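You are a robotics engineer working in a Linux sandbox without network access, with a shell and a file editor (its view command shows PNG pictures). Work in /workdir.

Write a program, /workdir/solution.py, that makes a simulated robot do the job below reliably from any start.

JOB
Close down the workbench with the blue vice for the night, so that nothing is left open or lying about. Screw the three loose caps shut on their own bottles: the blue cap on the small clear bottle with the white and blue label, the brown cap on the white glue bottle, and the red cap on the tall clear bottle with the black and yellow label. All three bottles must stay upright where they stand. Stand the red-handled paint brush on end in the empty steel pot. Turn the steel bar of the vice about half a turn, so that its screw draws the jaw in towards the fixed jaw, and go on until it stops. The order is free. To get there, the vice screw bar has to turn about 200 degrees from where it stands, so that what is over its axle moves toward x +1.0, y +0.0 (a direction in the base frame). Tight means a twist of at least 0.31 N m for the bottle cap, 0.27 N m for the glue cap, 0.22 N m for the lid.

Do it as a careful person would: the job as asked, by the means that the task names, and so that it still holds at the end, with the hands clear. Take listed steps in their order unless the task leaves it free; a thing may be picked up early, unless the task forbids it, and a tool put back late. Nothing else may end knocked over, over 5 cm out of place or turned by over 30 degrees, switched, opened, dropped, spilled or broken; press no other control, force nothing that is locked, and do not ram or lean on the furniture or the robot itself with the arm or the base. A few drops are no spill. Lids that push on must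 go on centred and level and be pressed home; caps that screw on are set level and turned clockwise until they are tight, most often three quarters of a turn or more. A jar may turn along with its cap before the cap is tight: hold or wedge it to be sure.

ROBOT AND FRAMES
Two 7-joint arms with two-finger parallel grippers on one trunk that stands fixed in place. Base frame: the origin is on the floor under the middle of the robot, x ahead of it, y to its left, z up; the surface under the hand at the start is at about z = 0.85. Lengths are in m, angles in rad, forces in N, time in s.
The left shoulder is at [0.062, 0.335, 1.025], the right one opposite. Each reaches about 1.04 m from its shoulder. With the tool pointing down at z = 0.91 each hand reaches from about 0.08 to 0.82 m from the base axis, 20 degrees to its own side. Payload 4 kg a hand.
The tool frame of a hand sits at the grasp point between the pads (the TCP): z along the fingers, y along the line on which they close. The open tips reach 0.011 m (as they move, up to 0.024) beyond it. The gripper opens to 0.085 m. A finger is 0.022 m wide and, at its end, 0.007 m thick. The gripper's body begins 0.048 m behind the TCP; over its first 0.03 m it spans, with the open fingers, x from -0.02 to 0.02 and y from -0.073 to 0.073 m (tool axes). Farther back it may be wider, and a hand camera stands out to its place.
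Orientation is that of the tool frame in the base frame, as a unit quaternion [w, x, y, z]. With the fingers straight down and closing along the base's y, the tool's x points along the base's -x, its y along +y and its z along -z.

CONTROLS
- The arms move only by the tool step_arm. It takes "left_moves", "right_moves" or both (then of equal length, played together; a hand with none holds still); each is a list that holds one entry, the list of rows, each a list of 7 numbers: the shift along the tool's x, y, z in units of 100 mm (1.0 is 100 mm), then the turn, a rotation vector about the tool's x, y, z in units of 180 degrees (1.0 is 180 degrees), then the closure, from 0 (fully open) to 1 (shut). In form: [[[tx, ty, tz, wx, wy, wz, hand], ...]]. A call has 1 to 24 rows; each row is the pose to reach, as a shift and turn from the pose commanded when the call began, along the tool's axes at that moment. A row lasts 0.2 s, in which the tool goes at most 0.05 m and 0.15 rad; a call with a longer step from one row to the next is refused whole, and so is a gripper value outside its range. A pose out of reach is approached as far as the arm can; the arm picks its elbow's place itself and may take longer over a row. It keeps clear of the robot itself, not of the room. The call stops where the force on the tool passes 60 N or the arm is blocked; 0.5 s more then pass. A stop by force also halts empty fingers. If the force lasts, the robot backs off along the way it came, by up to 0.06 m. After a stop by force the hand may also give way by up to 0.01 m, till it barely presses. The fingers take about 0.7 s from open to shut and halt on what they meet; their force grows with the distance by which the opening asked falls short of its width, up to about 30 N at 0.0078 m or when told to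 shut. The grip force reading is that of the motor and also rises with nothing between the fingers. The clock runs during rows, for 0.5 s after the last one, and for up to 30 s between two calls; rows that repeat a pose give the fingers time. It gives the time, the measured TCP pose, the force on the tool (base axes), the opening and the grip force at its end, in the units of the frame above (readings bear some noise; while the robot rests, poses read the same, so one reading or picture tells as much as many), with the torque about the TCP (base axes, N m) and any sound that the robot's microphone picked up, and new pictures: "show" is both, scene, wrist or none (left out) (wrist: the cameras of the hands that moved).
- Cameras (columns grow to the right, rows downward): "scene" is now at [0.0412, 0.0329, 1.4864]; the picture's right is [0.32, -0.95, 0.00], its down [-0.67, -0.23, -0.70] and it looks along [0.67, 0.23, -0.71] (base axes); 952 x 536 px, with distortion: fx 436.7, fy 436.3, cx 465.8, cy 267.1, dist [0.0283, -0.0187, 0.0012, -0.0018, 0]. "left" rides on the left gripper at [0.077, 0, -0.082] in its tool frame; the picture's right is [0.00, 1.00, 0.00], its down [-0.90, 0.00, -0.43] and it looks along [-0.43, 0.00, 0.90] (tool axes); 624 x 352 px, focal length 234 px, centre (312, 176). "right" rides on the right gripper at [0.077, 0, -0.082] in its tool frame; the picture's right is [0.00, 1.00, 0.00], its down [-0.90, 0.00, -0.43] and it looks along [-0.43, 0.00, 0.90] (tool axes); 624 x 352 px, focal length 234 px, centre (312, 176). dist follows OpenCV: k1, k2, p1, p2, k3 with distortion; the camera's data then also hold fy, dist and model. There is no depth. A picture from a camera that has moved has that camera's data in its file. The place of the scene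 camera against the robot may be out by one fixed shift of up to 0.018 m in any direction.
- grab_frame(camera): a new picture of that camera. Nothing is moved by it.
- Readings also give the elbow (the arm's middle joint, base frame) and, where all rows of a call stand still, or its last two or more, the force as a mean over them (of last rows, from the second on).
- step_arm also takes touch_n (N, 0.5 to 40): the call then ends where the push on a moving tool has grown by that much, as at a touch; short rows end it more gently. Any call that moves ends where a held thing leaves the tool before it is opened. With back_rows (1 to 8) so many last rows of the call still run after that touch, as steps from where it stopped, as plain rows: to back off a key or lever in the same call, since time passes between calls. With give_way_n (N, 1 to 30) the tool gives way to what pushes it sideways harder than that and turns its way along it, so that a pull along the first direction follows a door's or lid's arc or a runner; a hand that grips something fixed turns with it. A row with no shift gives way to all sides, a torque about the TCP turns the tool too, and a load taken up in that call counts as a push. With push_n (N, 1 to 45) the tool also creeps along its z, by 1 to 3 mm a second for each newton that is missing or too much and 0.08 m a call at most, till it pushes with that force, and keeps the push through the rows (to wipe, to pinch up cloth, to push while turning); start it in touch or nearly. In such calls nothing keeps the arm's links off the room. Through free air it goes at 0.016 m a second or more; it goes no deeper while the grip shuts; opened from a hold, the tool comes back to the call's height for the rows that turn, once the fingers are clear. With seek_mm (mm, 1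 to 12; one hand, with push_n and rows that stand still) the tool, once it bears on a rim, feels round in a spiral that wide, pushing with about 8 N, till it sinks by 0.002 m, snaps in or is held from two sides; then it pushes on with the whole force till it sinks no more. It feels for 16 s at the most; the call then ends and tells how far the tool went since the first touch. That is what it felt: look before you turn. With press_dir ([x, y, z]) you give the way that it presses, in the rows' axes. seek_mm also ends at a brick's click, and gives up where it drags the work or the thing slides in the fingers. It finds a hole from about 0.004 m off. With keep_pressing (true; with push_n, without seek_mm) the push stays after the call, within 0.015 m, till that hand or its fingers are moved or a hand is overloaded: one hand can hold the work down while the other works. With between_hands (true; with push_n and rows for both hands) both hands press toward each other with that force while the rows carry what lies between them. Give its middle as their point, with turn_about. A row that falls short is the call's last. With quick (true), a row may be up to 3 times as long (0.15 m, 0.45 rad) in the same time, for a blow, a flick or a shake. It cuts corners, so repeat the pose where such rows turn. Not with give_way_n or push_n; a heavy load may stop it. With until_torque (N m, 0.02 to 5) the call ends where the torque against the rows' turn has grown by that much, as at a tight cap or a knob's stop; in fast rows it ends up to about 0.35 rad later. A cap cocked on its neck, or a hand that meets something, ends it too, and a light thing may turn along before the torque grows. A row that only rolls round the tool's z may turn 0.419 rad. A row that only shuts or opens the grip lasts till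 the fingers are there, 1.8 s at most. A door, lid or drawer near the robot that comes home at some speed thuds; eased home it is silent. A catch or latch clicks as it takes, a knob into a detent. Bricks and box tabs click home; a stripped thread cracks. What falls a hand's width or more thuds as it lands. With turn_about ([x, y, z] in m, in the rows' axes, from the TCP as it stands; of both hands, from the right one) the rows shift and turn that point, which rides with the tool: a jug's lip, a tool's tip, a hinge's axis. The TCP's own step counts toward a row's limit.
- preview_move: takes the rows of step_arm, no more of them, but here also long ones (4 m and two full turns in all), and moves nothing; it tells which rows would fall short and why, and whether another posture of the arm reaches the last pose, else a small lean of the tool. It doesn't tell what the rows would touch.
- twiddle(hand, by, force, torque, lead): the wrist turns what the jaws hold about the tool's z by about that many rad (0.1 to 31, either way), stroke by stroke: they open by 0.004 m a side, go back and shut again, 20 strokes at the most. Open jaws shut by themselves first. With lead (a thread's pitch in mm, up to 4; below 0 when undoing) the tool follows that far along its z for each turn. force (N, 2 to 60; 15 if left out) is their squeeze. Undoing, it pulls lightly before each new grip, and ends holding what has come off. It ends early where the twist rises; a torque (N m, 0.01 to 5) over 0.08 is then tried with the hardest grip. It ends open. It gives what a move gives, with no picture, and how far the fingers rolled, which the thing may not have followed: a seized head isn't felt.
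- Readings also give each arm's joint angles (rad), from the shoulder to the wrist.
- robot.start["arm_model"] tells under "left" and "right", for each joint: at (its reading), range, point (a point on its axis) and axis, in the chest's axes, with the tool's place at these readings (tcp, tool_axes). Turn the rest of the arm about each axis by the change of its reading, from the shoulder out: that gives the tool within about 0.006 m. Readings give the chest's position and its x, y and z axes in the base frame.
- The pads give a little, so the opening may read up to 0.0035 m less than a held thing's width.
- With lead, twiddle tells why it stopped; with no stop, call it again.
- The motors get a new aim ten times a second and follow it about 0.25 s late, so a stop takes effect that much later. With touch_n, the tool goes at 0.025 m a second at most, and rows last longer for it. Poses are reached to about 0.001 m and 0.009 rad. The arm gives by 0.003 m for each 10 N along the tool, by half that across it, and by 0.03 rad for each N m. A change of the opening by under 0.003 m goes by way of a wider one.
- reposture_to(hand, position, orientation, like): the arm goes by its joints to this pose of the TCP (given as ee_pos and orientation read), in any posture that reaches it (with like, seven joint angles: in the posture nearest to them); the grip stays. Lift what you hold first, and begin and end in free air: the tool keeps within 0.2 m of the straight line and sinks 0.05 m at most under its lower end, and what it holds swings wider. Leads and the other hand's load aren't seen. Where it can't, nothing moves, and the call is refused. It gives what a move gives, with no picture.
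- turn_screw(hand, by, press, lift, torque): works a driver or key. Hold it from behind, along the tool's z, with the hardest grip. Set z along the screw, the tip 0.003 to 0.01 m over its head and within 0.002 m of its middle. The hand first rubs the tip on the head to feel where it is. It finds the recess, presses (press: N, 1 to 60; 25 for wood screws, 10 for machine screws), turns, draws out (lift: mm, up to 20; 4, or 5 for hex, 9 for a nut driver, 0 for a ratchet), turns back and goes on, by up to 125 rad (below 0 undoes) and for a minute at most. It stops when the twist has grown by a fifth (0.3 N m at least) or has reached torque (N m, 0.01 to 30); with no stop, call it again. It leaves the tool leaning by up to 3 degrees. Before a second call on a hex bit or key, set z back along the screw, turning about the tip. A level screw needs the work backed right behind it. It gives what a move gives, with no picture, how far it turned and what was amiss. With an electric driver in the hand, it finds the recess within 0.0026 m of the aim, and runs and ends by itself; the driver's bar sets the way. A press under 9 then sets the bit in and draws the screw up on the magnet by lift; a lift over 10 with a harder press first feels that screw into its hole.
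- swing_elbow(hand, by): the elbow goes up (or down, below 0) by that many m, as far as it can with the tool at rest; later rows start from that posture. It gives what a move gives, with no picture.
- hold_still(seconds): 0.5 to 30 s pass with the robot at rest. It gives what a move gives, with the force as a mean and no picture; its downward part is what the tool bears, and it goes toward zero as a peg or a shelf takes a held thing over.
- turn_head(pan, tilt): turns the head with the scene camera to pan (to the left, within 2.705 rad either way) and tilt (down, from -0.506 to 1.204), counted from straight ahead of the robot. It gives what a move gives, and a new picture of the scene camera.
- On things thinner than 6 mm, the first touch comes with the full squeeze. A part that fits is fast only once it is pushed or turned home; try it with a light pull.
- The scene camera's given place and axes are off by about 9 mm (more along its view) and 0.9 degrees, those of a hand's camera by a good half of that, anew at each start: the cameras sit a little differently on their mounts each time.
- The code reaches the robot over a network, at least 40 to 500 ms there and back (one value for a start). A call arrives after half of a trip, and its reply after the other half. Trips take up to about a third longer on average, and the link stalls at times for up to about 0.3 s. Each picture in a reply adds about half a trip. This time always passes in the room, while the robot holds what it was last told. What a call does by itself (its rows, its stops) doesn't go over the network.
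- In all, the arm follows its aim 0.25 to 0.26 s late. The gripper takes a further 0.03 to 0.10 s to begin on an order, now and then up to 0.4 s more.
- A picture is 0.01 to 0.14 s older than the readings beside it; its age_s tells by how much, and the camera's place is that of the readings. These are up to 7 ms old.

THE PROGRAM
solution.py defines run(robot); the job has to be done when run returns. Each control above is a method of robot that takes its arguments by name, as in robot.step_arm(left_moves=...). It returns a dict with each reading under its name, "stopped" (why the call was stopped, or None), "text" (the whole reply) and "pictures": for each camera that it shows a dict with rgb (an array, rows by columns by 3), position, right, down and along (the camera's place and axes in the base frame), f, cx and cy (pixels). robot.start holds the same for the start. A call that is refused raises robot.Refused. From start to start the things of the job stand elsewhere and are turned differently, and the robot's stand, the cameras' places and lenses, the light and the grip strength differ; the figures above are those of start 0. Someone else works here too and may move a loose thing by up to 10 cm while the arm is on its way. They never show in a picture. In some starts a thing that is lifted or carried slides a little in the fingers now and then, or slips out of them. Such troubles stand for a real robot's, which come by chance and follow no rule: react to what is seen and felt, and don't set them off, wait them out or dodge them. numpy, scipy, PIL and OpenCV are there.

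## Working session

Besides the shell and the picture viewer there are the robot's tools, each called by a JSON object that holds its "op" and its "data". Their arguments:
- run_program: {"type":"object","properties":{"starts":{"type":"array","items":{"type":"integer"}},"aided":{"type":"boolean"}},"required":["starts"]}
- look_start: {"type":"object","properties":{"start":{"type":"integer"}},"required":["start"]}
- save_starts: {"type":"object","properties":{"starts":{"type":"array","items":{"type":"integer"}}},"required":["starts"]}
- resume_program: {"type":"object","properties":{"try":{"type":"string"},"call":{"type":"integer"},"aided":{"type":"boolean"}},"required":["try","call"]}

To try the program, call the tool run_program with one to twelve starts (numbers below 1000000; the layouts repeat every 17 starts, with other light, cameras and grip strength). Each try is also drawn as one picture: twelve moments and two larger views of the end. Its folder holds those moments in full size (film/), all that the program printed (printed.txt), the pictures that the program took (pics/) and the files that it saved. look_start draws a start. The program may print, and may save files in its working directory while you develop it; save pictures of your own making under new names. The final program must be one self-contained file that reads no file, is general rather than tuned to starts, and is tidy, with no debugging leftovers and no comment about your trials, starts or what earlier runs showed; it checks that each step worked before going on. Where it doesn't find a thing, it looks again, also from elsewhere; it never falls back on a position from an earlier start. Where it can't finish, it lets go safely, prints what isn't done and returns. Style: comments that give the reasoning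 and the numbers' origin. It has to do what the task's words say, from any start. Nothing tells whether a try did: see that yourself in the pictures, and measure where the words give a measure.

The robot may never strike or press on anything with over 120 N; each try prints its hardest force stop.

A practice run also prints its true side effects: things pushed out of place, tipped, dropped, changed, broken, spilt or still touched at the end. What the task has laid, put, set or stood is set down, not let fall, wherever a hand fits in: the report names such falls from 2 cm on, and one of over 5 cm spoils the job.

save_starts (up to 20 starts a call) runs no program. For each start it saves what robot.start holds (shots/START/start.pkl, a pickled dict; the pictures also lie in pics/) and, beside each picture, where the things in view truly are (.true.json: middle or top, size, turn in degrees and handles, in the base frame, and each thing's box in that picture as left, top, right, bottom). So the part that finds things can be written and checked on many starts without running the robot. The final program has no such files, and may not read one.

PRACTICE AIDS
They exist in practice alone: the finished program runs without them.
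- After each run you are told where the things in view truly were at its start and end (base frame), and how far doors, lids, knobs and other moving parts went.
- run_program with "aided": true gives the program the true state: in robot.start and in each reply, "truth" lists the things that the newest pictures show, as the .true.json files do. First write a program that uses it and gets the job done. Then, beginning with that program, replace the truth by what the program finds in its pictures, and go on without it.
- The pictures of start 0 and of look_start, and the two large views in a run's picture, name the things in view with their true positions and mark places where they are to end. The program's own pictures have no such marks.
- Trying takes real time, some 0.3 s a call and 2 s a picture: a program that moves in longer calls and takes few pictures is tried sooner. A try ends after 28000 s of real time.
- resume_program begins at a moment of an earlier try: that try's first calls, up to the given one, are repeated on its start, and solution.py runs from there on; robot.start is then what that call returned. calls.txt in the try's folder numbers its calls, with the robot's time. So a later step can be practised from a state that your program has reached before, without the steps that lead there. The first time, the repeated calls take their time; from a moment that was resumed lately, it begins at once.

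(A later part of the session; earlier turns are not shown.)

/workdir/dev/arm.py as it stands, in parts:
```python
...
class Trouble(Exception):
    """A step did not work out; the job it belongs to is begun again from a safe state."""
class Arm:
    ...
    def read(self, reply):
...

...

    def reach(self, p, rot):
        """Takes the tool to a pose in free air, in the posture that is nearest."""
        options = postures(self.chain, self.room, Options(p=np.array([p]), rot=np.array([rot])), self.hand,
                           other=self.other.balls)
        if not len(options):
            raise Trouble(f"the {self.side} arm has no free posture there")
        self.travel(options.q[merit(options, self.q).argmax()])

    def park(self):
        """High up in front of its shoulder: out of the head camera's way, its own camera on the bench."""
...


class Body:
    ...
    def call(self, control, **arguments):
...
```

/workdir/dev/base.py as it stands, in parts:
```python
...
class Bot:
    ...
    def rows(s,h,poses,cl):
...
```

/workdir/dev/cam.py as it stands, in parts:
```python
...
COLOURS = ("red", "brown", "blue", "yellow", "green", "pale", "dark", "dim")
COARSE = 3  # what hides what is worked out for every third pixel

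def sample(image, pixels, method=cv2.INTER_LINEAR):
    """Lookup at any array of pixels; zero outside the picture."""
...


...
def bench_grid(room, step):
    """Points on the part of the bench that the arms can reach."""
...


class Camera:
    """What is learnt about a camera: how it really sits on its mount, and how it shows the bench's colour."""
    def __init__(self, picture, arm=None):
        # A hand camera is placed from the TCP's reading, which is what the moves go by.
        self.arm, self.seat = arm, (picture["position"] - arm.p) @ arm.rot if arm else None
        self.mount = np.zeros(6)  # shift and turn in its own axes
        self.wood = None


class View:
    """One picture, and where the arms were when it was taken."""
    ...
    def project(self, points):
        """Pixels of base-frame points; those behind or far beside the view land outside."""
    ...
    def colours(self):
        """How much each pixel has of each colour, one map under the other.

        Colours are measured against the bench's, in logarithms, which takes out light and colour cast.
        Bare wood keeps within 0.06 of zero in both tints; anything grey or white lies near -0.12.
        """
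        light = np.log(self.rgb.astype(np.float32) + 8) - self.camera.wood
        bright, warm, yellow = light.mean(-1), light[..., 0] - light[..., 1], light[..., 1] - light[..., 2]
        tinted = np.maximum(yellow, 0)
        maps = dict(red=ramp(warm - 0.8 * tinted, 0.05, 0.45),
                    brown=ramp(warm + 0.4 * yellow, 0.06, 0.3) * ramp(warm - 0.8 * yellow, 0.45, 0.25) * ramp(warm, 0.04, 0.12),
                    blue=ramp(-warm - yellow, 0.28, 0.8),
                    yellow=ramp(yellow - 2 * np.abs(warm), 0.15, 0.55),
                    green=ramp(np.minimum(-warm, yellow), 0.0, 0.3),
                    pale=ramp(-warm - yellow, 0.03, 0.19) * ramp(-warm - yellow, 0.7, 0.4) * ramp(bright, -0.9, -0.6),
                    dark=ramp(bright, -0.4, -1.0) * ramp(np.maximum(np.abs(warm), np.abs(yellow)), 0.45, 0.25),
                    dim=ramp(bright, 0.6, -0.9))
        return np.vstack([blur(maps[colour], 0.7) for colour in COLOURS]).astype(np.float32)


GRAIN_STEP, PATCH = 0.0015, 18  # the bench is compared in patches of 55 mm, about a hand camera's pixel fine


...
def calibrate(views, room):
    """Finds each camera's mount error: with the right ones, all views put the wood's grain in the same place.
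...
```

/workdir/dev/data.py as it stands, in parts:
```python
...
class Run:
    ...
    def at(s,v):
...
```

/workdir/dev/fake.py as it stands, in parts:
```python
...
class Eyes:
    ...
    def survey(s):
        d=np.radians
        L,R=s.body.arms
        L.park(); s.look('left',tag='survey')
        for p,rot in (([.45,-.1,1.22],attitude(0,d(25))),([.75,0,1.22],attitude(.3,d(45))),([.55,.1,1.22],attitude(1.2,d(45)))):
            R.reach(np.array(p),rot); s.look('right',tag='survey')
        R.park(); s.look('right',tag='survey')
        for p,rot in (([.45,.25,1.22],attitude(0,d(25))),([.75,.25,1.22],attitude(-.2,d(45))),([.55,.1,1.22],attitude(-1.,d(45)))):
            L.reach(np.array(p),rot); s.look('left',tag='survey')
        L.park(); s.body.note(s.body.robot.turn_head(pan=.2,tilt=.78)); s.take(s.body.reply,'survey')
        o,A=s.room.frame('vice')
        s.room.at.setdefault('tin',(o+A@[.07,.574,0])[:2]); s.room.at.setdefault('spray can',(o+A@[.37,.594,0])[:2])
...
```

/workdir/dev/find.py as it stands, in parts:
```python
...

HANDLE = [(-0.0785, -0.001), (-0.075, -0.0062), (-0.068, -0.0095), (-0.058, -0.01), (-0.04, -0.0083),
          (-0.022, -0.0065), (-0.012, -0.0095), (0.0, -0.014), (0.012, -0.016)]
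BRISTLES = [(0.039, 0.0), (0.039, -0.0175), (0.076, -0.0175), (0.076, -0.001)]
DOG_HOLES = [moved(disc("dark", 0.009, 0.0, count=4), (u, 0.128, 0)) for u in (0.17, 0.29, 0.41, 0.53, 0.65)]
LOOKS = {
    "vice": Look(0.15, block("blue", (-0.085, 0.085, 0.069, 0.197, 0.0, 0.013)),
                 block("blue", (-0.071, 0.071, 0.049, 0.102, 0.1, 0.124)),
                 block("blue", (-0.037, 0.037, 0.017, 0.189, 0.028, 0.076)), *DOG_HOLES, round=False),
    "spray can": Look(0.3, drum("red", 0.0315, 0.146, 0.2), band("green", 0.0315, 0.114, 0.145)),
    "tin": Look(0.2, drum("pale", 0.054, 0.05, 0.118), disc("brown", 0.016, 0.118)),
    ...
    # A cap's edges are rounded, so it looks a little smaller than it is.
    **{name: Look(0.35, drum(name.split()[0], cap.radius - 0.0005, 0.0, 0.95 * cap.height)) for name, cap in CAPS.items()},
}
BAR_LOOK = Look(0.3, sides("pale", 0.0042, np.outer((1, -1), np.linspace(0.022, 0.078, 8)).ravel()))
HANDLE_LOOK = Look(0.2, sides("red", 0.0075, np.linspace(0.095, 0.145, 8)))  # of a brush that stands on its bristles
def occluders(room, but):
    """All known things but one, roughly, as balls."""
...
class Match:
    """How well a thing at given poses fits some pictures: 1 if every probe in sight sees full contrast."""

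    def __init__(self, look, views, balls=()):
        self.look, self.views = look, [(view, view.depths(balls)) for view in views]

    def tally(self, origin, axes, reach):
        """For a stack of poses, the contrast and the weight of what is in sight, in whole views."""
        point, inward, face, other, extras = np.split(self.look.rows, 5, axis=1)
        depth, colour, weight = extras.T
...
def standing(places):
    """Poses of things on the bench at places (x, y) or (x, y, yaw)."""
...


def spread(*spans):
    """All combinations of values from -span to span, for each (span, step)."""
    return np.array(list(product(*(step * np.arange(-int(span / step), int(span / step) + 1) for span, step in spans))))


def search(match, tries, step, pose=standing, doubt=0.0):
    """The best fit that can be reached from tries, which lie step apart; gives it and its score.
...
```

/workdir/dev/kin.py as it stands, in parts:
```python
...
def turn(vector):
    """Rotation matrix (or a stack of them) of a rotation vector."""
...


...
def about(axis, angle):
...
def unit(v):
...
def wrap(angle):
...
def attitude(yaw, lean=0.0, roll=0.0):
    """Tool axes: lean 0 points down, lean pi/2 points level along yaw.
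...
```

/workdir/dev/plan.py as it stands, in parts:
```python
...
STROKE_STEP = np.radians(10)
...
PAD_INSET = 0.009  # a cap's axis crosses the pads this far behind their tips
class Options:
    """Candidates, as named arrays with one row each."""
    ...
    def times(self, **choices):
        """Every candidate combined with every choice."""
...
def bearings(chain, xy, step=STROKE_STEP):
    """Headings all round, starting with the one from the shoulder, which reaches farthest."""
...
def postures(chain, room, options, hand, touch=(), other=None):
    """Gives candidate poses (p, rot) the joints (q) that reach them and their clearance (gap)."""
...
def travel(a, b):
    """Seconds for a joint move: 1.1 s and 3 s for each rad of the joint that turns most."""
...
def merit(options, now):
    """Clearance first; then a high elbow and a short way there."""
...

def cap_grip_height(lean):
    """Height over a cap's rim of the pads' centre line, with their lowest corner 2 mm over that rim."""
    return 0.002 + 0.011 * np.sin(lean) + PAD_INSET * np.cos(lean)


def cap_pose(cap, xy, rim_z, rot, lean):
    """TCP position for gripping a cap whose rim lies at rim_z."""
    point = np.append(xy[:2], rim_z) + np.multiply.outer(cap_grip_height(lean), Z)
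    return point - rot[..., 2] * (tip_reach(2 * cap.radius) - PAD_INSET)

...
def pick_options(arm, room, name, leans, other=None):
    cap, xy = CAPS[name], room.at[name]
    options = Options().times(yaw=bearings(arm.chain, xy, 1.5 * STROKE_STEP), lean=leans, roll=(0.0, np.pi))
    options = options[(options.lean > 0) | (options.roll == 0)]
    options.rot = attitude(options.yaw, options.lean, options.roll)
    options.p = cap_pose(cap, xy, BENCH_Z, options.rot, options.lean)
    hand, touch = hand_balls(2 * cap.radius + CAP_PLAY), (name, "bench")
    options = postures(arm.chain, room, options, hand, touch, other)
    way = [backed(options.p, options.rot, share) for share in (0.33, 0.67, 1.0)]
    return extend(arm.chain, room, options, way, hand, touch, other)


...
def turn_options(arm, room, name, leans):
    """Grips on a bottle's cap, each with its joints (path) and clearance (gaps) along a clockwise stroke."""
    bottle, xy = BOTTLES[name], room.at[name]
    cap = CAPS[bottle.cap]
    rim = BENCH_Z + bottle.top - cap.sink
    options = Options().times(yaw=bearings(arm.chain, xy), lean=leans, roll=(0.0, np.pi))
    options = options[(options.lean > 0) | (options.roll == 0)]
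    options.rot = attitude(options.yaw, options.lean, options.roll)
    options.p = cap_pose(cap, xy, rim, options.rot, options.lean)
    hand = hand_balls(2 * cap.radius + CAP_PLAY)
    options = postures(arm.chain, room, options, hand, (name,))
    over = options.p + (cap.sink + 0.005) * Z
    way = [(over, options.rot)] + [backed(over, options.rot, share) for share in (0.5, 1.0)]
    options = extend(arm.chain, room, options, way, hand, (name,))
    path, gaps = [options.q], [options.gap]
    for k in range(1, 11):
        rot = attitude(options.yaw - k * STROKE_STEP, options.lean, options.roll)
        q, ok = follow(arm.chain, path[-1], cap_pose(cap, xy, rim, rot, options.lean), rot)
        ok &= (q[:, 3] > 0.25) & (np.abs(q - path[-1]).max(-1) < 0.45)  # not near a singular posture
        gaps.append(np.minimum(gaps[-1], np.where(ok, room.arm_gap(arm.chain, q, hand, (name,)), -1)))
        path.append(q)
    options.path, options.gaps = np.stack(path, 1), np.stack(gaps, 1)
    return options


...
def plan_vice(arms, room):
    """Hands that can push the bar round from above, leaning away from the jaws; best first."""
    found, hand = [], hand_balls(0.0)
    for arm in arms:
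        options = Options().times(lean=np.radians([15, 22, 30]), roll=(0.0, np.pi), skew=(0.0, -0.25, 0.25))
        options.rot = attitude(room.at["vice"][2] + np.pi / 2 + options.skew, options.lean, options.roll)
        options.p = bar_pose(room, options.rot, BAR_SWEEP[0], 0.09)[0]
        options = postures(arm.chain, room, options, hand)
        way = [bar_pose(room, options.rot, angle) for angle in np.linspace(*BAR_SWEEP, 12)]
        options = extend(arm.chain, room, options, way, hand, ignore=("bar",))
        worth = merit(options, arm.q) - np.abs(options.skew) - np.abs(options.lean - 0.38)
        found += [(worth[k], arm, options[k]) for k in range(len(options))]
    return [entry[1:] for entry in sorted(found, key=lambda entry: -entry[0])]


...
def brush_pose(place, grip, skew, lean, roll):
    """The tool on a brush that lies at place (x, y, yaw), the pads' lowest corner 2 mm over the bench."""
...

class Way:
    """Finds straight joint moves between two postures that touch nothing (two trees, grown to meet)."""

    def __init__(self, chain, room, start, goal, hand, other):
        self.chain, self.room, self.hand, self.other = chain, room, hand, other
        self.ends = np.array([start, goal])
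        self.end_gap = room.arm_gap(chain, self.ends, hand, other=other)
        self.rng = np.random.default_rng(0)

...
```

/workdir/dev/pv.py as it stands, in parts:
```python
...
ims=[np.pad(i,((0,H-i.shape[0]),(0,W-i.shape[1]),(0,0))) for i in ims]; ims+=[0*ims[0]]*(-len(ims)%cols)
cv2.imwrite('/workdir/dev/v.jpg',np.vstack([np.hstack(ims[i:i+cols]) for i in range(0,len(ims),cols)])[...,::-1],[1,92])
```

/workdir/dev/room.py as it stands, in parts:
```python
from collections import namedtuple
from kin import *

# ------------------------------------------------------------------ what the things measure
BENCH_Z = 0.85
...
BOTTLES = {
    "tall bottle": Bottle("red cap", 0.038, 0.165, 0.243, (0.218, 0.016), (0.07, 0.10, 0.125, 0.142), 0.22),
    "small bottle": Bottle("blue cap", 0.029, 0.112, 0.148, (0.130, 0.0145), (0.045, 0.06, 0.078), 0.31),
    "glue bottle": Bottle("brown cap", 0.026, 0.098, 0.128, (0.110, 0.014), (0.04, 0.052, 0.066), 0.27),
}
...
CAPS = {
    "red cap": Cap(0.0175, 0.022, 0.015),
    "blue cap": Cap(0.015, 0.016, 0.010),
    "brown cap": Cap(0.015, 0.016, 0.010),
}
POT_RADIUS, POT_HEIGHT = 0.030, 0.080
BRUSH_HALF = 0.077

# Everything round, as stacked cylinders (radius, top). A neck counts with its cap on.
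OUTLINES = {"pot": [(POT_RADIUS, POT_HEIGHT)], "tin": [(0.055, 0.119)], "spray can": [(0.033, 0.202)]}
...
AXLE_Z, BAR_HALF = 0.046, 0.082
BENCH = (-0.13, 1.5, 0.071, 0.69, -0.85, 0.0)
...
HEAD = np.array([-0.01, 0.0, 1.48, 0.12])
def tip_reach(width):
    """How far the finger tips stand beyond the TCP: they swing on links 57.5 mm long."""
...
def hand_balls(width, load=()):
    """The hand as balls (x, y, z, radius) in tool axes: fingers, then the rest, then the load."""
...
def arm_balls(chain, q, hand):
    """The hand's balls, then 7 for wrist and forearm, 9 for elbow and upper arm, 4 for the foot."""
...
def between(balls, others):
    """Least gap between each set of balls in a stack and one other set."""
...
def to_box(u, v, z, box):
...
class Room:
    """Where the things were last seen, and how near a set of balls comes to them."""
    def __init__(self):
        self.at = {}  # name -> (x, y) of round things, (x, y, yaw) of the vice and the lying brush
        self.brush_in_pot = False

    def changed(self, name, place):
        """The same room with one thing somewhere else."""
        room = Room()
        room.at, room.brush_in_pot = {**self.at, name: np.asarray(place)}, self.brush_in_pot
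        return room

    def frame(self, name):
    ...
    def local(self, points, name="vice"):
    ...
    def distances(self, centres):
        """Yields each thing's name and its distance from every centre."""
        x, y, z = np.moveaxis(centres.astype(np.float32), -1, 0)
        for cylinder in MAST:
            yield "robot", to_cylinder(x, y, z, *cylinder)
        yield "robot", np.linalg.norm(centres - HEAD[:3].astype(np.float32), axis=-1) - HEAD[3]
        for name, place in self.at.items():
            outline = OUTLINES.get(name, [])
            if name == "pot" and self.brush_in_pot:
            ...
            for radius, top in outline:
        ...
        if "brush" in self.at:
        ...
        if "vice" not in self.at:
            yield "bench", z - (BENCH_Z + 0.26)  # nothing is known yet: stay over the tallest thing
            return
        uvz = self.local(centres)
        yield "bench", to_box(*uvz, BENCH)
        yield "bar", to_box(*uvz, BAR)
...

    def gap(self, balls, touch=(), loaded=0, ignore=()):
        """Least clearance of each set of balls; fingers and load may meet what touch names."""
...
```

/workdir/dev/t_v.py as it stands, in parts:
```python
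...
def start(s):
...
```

```bash
cd /workdir/dev; python3 - <<'E'
import re
def sub(f,*pairs):
    s=open(f).read()
    for a,b in pairs:
        assert s.count(a)==1,(f,a,s.count(a))
        s=s.replace(a,b)
    open(f,'w').write(s)
open('ed.py','w').write('''def sub(f,*pairs):
    s=open(f).read()
    for a,b in pairs:
        assert s.count(a)==1,(f,a,s.count(a))
        s=s.replace(a,b)
    open(f,'w').write(s)
''')
sub('find.py',
('''HANDLE = [(-0.0785, -0.001), (-0.075, -0.0062), (-0.068, -0.0095), (-0.058, -0.01), (-0.04, -0.0083),
          (-0.022, -0.0065), (-0.012, -0.0095), (0.0, -0.014), (0.012, -0.016)]
BRISTLES = [(0.039, 0.0), (0.039, -0.0175), (0.076, -0.0175), (0.076, -0.001)]''',
'''HANDLE = [(-0.08, -0.001), (-0.075, -0.0075), (-0.068, -0.0102), (-0.056, -0.0108), (-0.04, -0.0087),
          (-0.024, -0.007), (-0.012, -0.01), (-0.002, -0.014), (0.012, -0.0168)]
BRISTLES = [(0.039, 0.0), (0.039, -0.018), (0.076, -0.018), (0.076, -0.001)]'''),
('0.95 * cap.height','0.93 * cap.height'),
('''def spread(''','''def rolling(cap, places):
    """Poses of a cap on its side at places (x, y, the heading of its closed end)."""
    axes = about(Z, places[:, 2]) @ ON_SIDE
    return standing(places)[0] + cap.radius * Z - cap.height / 2 * axes[:, :, 2], axes


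def spread('''))
sub('room.py',
('''POT_RADIUS, POT_HEIGHT''' + ''' = 0.030, 0.080''','''UPRIGHT, ON_SIDE, UPSIDE_DOWN = about(Y, [0, np.pi / 2, np.pi])  # a cap's axes; z points to its closed end
POT_RADIUS, POT_HEIGHT = 0.030, 0.080'''),
('''        self.brush_in_pot = False

    def changed(self, name, place):
        """The same room with one thing somewhere else."""
        room = Room()
        room.at, room.brush_in_pot = {**self.at, name: np.asarray(place)}, self.brush_in_pot
        return room
''','''        self.lie = dict.fromkeys(CAPS, UPRIGHT)
        self.brush_in_pot = False
        self.unknown = True  # anything may stand anywhere on the bench

    def changed(self, name, place, lie=UPRIGHT):
        """The same room with one thing somewhere else."""
        room = copy(self)
        room.at, room.lie = {**self.at, name: np.asarray(place)}, {**self.lie, name: lie}
        return room

    def cap_frame(self, name):
        """The middle of a loose cap's rim, and its axes."""
        cap, axes = CAPS[name], self.lie[name]
        height = cap.height / 2 if abs(axes[2, 2]) > 0.5 else cap.radius
        return np.append(self.at[name], BENCH_Z + height) - cap.height / 2 * axes[:, 2], axes
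'''),
('from collections import namedtuple\n','from collections import namedtuple\nfrom copy import copy\n'),
('''            yield "bench", z - (BENCH_Z + 0.26)  # nothing is known yet: stay over the tallest thing
            return
        uvz = self.local(centres)
''','''            yield "clutter", z - (BENCH_Z + TALLEST)
            return
        uvz = self.local(centres)
        if self.unknown:
            yield "clutter", to_box(*uvz, (*BENCH[:5], TALLEST))
'''),
('BRUSH_HALF = 0.077\n','BRUSH_HALF = 0.077\nTALLEST = 0.26  # the tall bottle with its cap, and a little more\n'))
sub('plan.py',
('''def cap_grip_height(lean):
    """Height over a cap's rim of the pads' centre line, with their lowest corner 2 mm over that rim."""
    return 0.002 + 0.011 * np.sin(lean) + PAD_INSET * np.cos(lean)


def cap_pose(cap, xy, rim_z, rot, lean):
    """TCP position for gripping a cap whose rim lies at rim_z."""
    point = np.append(xy[:2], rim_z) + np.multiply.outer(cap_grip_height(lean), Z)
    return point''','''def cap_pose(cap, rim, rot, lean, up=Z):
    """TCP position for gripping a cap, given the middle of its rim.

    lean counts from the cap's own axis: over 90 degrees the fingers come from its open end. The pads'
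    foremost corner stays 2 mm short of the end that they point to.
    """
    height = 0.002 + 0.011 * np.sin(lean) + PAD_INSET * np.abs(np.cos(lean))
    point = rim + np.multiply.outer(np.where(lean < np.pi / 2, height, cap.height - height), up)
    return point'''),
('''    cap, xy = CAPS[name], room.at[name]
    options = Options().times(yaw=bearings(arm.chain, xy, 1.5 * STROKE_STEP), lean=leans, roll=(0.0, np.pi))
    options = options[(options.lean > 0) | (options.roll == 0)]
    options.rot = attitude(options.yaw, options.lean, options.roll)
    options.p = cap_pose(cap, xy, BENCH_Z, options.rot, options.lean)
''','''    """Grips on a loose cap; the fingers close along a level line, which leaves no choice if it lies on its side."""
    cap, (rim, axes) = CAPS[name], room.cap_frame(name)
    yaws = bearings(arm.chain, rim, 1.5 * STROKE_STEP) if abs(axes[2, 2]) > 0.5 else [0.0]
    options = Options().times(yaw=yaws, lean=leans, roll=(0.0, np.pi))
    options = options[(options.lean > 0) | (options.roll == 0)]
    options.rot = axes @ attitude(options.yaw, options.lean, options.roll)
    options.p = cap_pose(cap, rim, options.rot, options.lean, axes[:, 2])
'''),
('    rim = BENCH_Z + bottle.top - cap.sink\n','    rim = np.append(xy, BENCH_Z + bottle.top - cap.sink)\n'),
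('options.p = cap_pose(cap, xy, rim, options.rot, options.lean)','options.p = cap_pose(cap, rim, options.rot, options.lean)'),
('cap_pose(cap, xy, rim, rot, options.lean)','cap_pose(cap, rim, rot, options.lean)'),
('''        options = Options().times(lean=np.radians([15, 22, 30]), roll=(0.0, np.pi), skew=(0.0, -0.25, 0.25))
        options.rot = attitude(room.at["vice"][2] + np.pi / 2 + options.skew, options.lean, options.roll)''',
'''        options = Options().times(lean=np.radians([15, 22, 30]), skew=(0.0, -0.25, 0.25))
        options.rot = attitude(room.at["vice"][2] + np.pi / 2 + options.skew, options.lean, np.pi)'''),
('"""Hands that can push the bar round from above, leaning away from the jaws; best first."""','"""Hands that can push the bar round from above, leaning away from the jaws, the camera in front; best first."""'),
('''class Way:''','''CAMERA_SEAT = np.array([0.077, 0.0, -0.082])
GAZE = unit(np.array([-0.23, 0.0, 0.97]))  # in tool axes: up in the picture, where the fingers are not


def view_options(arm, room, target, distance, name):
    """Poses from which the hand's camera has a free view of a point, or of the named thing there."""
    options = Options().times(yaw=bearings(arm.chain, target, 2 * STROKE_STEP), lean=np.radians([25, 45, 65]),
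                              distance=distance * np.array([1.0, 0.85, 1.2]))
    options.rot = attitude(options.yaw, options.lean)
    eye = target - options.distance[:, None] * (options.rot @ GAZE)
    options.p = eye - options.rot @ CAMERA_SEAT
    line = target + np.linspace(0.1, 0.8, 12)[:, None] * (eye - target)[:, None]
    line = np.concatenate([line, np.full((len(eye), 12, 1), 0.02)], -1)
    free = np.minimum(room.gap(line, ignore=(name, "bench", "clutter")), between(line, arm.other.balls)) > 0
    options = postures(arm.chain, room, options[free], arm.hand, other=arm.other.balls)
    return options[options.gap > 0.02]


class Way:'''))
sub('arm.py',
('''    def reach(self, p, rot):
        """Takes the tool to a pose in free air, in the posture that is nearest."""
        options = postures(self.chain, self.room, Options(p=np.array([p]), rot=np.array([rot])), self.hand,
                           other=self.other.balls)
        if not len(options):
            raise Trouble(f"the {self.side} arm has no free posture there")
        self.travel(options.q[merit(options, self.q).argmax()])

''',''))
E
cat > eyes.py <<'E'
from contextlib import suppress
from find import *

# ------------------------------------------------------------------ looking

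WOOD = np.log(np.float32([176, 143, 94]))  # the bench in a usual light; each camera then measures its own
MOVE_RANGE = 0.12  # someone may move a thing by 0.1 m

# Views round the bench: the arm, where it looks (u, v), its heading against the bench, and its lean.
# They overlap, and differ enough in direction to tell a camera's shift from its turn.
TOUR = [("right", 0.20, 0.08, 0.0, 25), ("right", 0.64, 0.24, 0.3, 45), ("right", 0.28, 0.50, 1.2, 45),
        ("left", 0.20, 0.40, 0.0, 25), ("left", 0.64, 0.36, -0.2, 45), ("left", 0.33, 0.08, -1.0, 45)]


class Missing(Trouble):
    """A thing cannot be found from anywhere, so another attempt would be in vain."""


class Eyes:
    """Keeps the room up to date from the three cameras."""

    def __init__(self, body):
        self.body, self.room = body, body.room
        pictures = body.robot.start["pictures"]
        self.cameras = {arm.side: Camera(pictures[arm.side], arm) for arm in body.arms}
        self.cameras["scene"] = Camera(pictures["scene"])
        self.lost = set()  # things that are not where the room has them; those places are still kept clear

    def views(self, reply, held=None):
        balls = np.vstack([arm.balls if arm.holds != held else arm_balls(arm.chain, arm.q, hand_balls(arm.width))
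                           for arm in self.body.arms])
        return [View(self.cameras[name], picture, balls) for name, picture in reply["pictures"].items()]

    def look(self, *cameras, held=None):
        """New views, from all cameras if none is named; held is a thing in the hand that is to be seen."""
        return [view for name in cameras or self.cameras for view in self.views(self.body.robot.grab_frame(camera=name), held)]

    def look_at(self, arm, target, distance, name=None, heading=None, lean=45):
        """Moves a free hand to where it sees target; gives its view, or none if it cannot get there."""
        options = view_options(arm, self.room, target, distance, name) if not arm.holds else []
        if len(options):
            worth = merit(options, arm.q) - np.abs(options.lean - np.radians(lean)) - np.abs(options.distance / distance - 1)
            worth -= np.abs(wrap(options.yaw - heading)) if heading is not None else 0
            with suppress(Trouble):
                arm.travel(options.q[worth.argmax()])
                return self.look(arm.side)
        return []

    def tour(self):
        """Views from all round the bench, taken from above everything on it."""
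        origin, axes = self.room.frame("vice")
        views, self.room.unknown = [], True
        for arm in self.body.arms[::-1]:
            if arm.holds:
                continue
            with suppress(Trouble):
                if not arm.other.holds:
                    arm.other.park()
            for side, u, v, heading, lean in TOUR:
                if side == arm.side:
                    views += self.look_at(arm, origin + axes @ (u, v, 0), 0.53, None, self.room.at["vice"][2] + heading, lean)
            with suppress(Trouble):
                arm.park()
        self.room.unknown = False
        return views + self.look()

    def find_vice(self, views):
        """The vice gives the bench's place. The cameras do not agree yet, so each view is searched by itself.

        The job has the top of the bar move ahead, which leaves less than half a turn for the vice's heading.
        """
        tries = spread((0.7, 0.02), (0.9, 0.02), (1.4, 0.17)) + (0.45, 0, 0)
        origin, axes = standing(tries)
        blue = origin[:, None] + np.array([(0, 0.04, 0.08), (0, 0.13, 0.08), (0.06, 0.14, 0.013), (-0.06, 0.14, 0.013)]) @ np.swapaxes(axes, 1, 2)
        place, score = max((search(Match(LOOKS["vice"], [view]), tries[np.argsort(-view.tint("blue", blue).sum(-1))[:2000]], 0.02)
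                            for view in views), key=lambda found: found[1])
        if score > LOOKS["vice"].sure:
            self.room.at["vice"] = place

    def survey(self):
        """Finds the bench, learns how the cameras sit, and finds the things."""
        self.find_vice(self.views(self.body.reply))
        views = [view for view in self.views(self.body.reply) if view.camera.arm]
        for pan in (0.0, -0.8, 0.8):
            if "vice" not in self.room.at:
                for arm in self.body.arms:
                    arm.park()
                self.find_vice(self.views(self.body.call("turn_head", pan=pan, tilt=0.85)) + self.look("left", "right"))
        if "vice" not in self.room.at:
            raise Missing("the vice is nowhere to be seen")
        # The head stays like this from now on, so that one correction covers all of its camera's errors.
        origin, axes = self.room.frame("vice")
        x, y, z = origin + axes @ (0.2, 0.28, 0) - HEAD[:3]
        self.body.call("turn_head", pan=float(np.arctan2(y, x)), tilt=float(np.arctan2(-z, np.hypot(x, y))))
        views += self.tour()
        for camera in self.cameras.values():
            camera.measure_wood([view for view in views if view.camera is camera], self.room)
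        calibrate(views, self.room)
        tries = self.room.at["vice"] + spread((0.04, 0.01), (0.04, 0.01), (0.12, 0.06))
        self.room.at["vice"] = search(Match(LOOKS["vice"], views), tries, 0.01)[0]
        for name in list(LOOKS)[1:]:
            self.hunt(name, views)

    def match(self, name, views):
        return Match(LOOKS[name], views, occluders(self.room, name))

    def confirm(self, name, views, span=0.012, share=1.0):
        """Looks for a thing close to its place, which is brought up to date if it is there."""
        place, pose, lie = self.room.at[name], standing, self.room.lie.get(name, UPRIGHT)
        if abs(lie[2, 2]) < 0.5:
            place, pose = np.append(place, np.arctan2(lie[1, 2], lie[0, 2])), partial(rolling, CAPS[name])
        tries = place + spread((span, 0.004), (span, 0.004), (0.2, 0.1))[:, :len(place)]
        place, score = search(self.match(name, views), np.unique(tries, axis=0), 0.004, pose)
        if score > share * LOOKS[name].sure:
            self.enter(name, place, lie)
        return score > share * LOOKS[name].sure

    def hunt(self, name, views, within=np.inf):
        """Looks for a thing all over the bench, or within a distance of its last place."""
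        points = bench_grid(self.room, 0.006).reshape(-1, 3)
        if within < np.inf:
            points = points[np.linalg.norm(points[:, :2] - self.room.at[name][:2], axis=1) < within]
        # Not inside another thing: the brown dot on the tin's lid, for one, would pass for a cap.
        low = np.column_stack([points + 0.008 * Z, np.full(len(points), 0.004)])[:, None]
        points = points[self.room.gap(low, ignore=(name, "bench", "clutter", *self.lost)) > 0]
        match, best = self.match(name, views), []
        if name != "brush":
            best.append(search(match, points[:, :2], 0.006))
        if name == "brush" or name in CAPS:
            # Long things are tried at every heading, but only where their colour shows most.
            colour = COLOURS[int(match.look.rows[0, 13])]
            points = points[np.argsort(-sum(view.tint(colour, points + 0.01 * Z) for view in views))[:500]]
            tries = np.array([(x, y, yaw) for x, y, _ in points for yaw in np.arange(-np.pi, np.pi, np.pi / 20)])
            place, score = search(match, tries, 0.006, partial(rolling, CAPS[name]) if name in CAPS else standing)
            best.append((place, score - 0.03 * (name in CAPS)))  # one more number to fit with gains about that much
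        place, score = max(best, key=lambda found: found[1])
        if score > match.look.sure:
            self.enter(name, place, UPRIGHT)
        return score > match.look.sure

    def enter(self, name, place, lie):
        if name in CAPS:
            self.room.lie[name] = about(Z, place[2]) @ ON_SIDE if len(place) > 2 else lie
            place = place[:2]
        self.room.at[name] = place
        self.lost.discard(name)

    def glance(self):
        """Checks that the loose things are still where they were, and follows those that are not."""
        views = self.look()
        for name in set(self.room.at) - {"vice"} - self.lost - ({"pot"} if self.room.brush_in_pot else set()):
            in_sight = self.match(name, views).tally(*standing(self.room.at[name][None]), 0.0)[1][0] > 0.8
            if in_sight and not self.confirm(name, views) and not self.hunt(name, views, MOVE_RANGE):
                if not self.confirm(name, views, share=0.6):
                    self.lost.add(name)

    def knows(self, name):
        return name in self.room.at and name not in self.lost

    def require(self, name):
        if not (self.knows(name) or self.hunt(name, self.look()) or self.hunt(name, self.tour())):
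            raise Missing(f"the {name} is nowhere to be seen")

    def pinpoint(self, arm, name):
        """Finds a thing that a hand is about to reach, with the other cameras' help if its own is not enough."""
        views = self.look(arm.side)
        if self.confirm(name, views):
            return True
        views += self.look("scene", arm.other.side)
        if self.confirm(name, views) or self.hunt(name, views, MOVE_RANGE):
            return True
        views += self.look_at(arm.other, np.append(self.room.at[name][:2], BENCH_Z + 0.05), 0.4, name)
        if self.confirm(name, views) or self.hunt(name, views, MOVE_RANGE) or self.confirm(name, views, share=0.6):
            return True
        self.lost.add(name)
        return False

    def in_hand(self, arm, cameras, origin, axes, tries, step):
        """Where a held thing is, given where the grip ought to have left it, in tool axes; None if it is not seen.

        It may have slid along the pads (x, z), swung between them, and turned about its own z axis.
        The grip is known better than one picture can tell, so it stands unless it fits clearly worse.
        """
        pivot = (tip_reach(arm.width) - PAD_INSET) * Z

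        def in_tool(x):
            swing = about(Y, x[:, 2:3].sum(-1)) @ about(axes[:, 2], x[:, 3:].sum(-1))
            return pivot + x[:, :2] @ (X, Z) + swing @ (origin - pivot), swing @ axes

        def pose(x):
            origins, frames = in_tool(x)
            return arm.p + origins @ arm.rot.T, arm.rot @ frames

        match = Match(LOOKS[arm.holds], self.look(*cameras, held=arm.holds))
        x, score = search(match, tries, step, pose, doubt=4.0)
        if match.score(*pose(0 * x[None]), 0.002)[0] > 0.8 * score:
            x = 0 * x
        return [part[0] for part in in_tool(x[None])] if score > 0.7 * match.look.sure else None

    def held_cap(self, arm):
        """The middle of the held cap's rim in tool axes, or None."""
        rot = attitude(0.0, *arm.style)
        rim = -cap_pose(CAPS[arm.holds], np.zeros(3), rot, arm.style[0]) @ rot
        seen = self.in_hand(arm, [arm.side], rim, rot.T, spread((0.008, 0.002), (0.008, 0.002)), 0.002)
        return seen and seen[0]

    def held_brush(self, arm):
        """The end of the held brush's bristles and its direction, in tool axes, or None."""
        p, rot = brush_pose(np.zeros(3), arm.style[0], 0.0, *arm.style[1:])
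        tries = spread((0.012, 0.006), (0.012, 0.006), (1.5, 0.1), (0.3, 0.1))
        seen = self.in_hand(arm, [], (BENCH_Z * Z - p) @ rot, rot.T, tries, 0.006)
        return seen and (seen[0] + seen[1] @ (BRUSH_HALF, 0, 0.006), seen[1][:, 0])

    def capped(self, name):
        """Whether a bottle's cap is on its neck, between resting on the thread and a turn further down."""
        bottle = BOTTLES[name]
        rim = np.append(self.room.at[name], BENCH_Z + bottle.top - CAPS[bottle.cap].sink - 0.002)
        match = Match(LOOKS[bottle.cap], self.look(), occluders(self.room, name))
        origins = rim + spread((0.004, 0.002), (0.004, 0.002), (0.002, 0.002))
        return match.score(origins, UPRIGHT, 0.002).max() > 0.7 * match.look.sure

    def potted(self):
        """Whether the brush's handle stands out of the pot; it may lean on the rim."""
        def pose(x):
            lean = turn(np.column_stack([x[:, 2:], np.zeros(len(x))]))
            return np.column_stack([x[:, :2], np.zeros(len(x))]) + mouth - POT_HEIGHT * lean[:, :, 2], lean

        mouth = np.append(self.room.at["pot"], BENCH_Z + POT_HEIGHT)
        match = Match(HANDLE_LOOK, self.look(), occluders(self.room, "pot"))
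        return search(match, spread(*[(0.021, 0.007)] * 2, *[(0.5, 0.1)] * 2), 0.007, pose)[1] > match.look.sure

    def bar_angle(self, arm):
        """How far the bar is from level, up to half a turn, counted from its end that points along the bench."""
        origin, axes = self.room.frame("vice")
        angle, drawn = (spread((np.pi / 2, 0.02), (0.004, 0.002)) + (np.pi / 2, 0.001)).T
        origins = origin + AXLE_Z * Z + np.outer(drawn, axes[:, 1])
        scores = Match(BAR_LOOK, self.look(arm.side)).score(origins, axes @ about(Y, np.pi / 2 - angle), 0.003)
        if scores.max() < BAR_LOOK.sure:
            raise Trouble("the vice's bar cannot be made out")
        return angle[scores.argmax()]
E
python3 - <<'E'
import sys; sys.path.insert(0,'/workdir/dev')
from ed import sub
sub('/workdir/dev/cam.py',
('''        self.wood = None
''','''        self.wood = WOOD

    def measure_wood(self, views, room):
        """Most of what shows of the bench is bare wood; the dark fingers in front of it are left out."""
        points = bench_grid(room, 0.01).reshape(-1, 3)
        light = np.vstack([sample(np.log(view.rgb.astype(np.float32) + 8), view.project(points)) for view in views])
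        self.wood = np.median(light[light[:, 1] > 3.9], 0)
'''),
('COARSE = 3 ','WOOD = np.log(np.float32([176, 143, 94]))  # the bench in a usual light; each camera then measures its own\nCOARSE = 3 '),
('''for colour in COLOURS]).astype(np.float32)
''','''for colour in COLOURS]).astype(np.float32)

    def tint(self, colour, points):
        return sample(np.split(self.colours, len(COLOURS))[COLOURS.index(colour)], self.project(points))
'''))
sub('/workdir/dev/eyes.py',('WOOD = np.log(np.float32([176, 143, 94]))  # the bench in a usual light; each camera then measures its own\n',''),
('from contextlib import suppress\n','from contextlib import suppress\nfrom functools import partial\n'))
E
python3 -c "import eyes"
```

```text
(no output)
```

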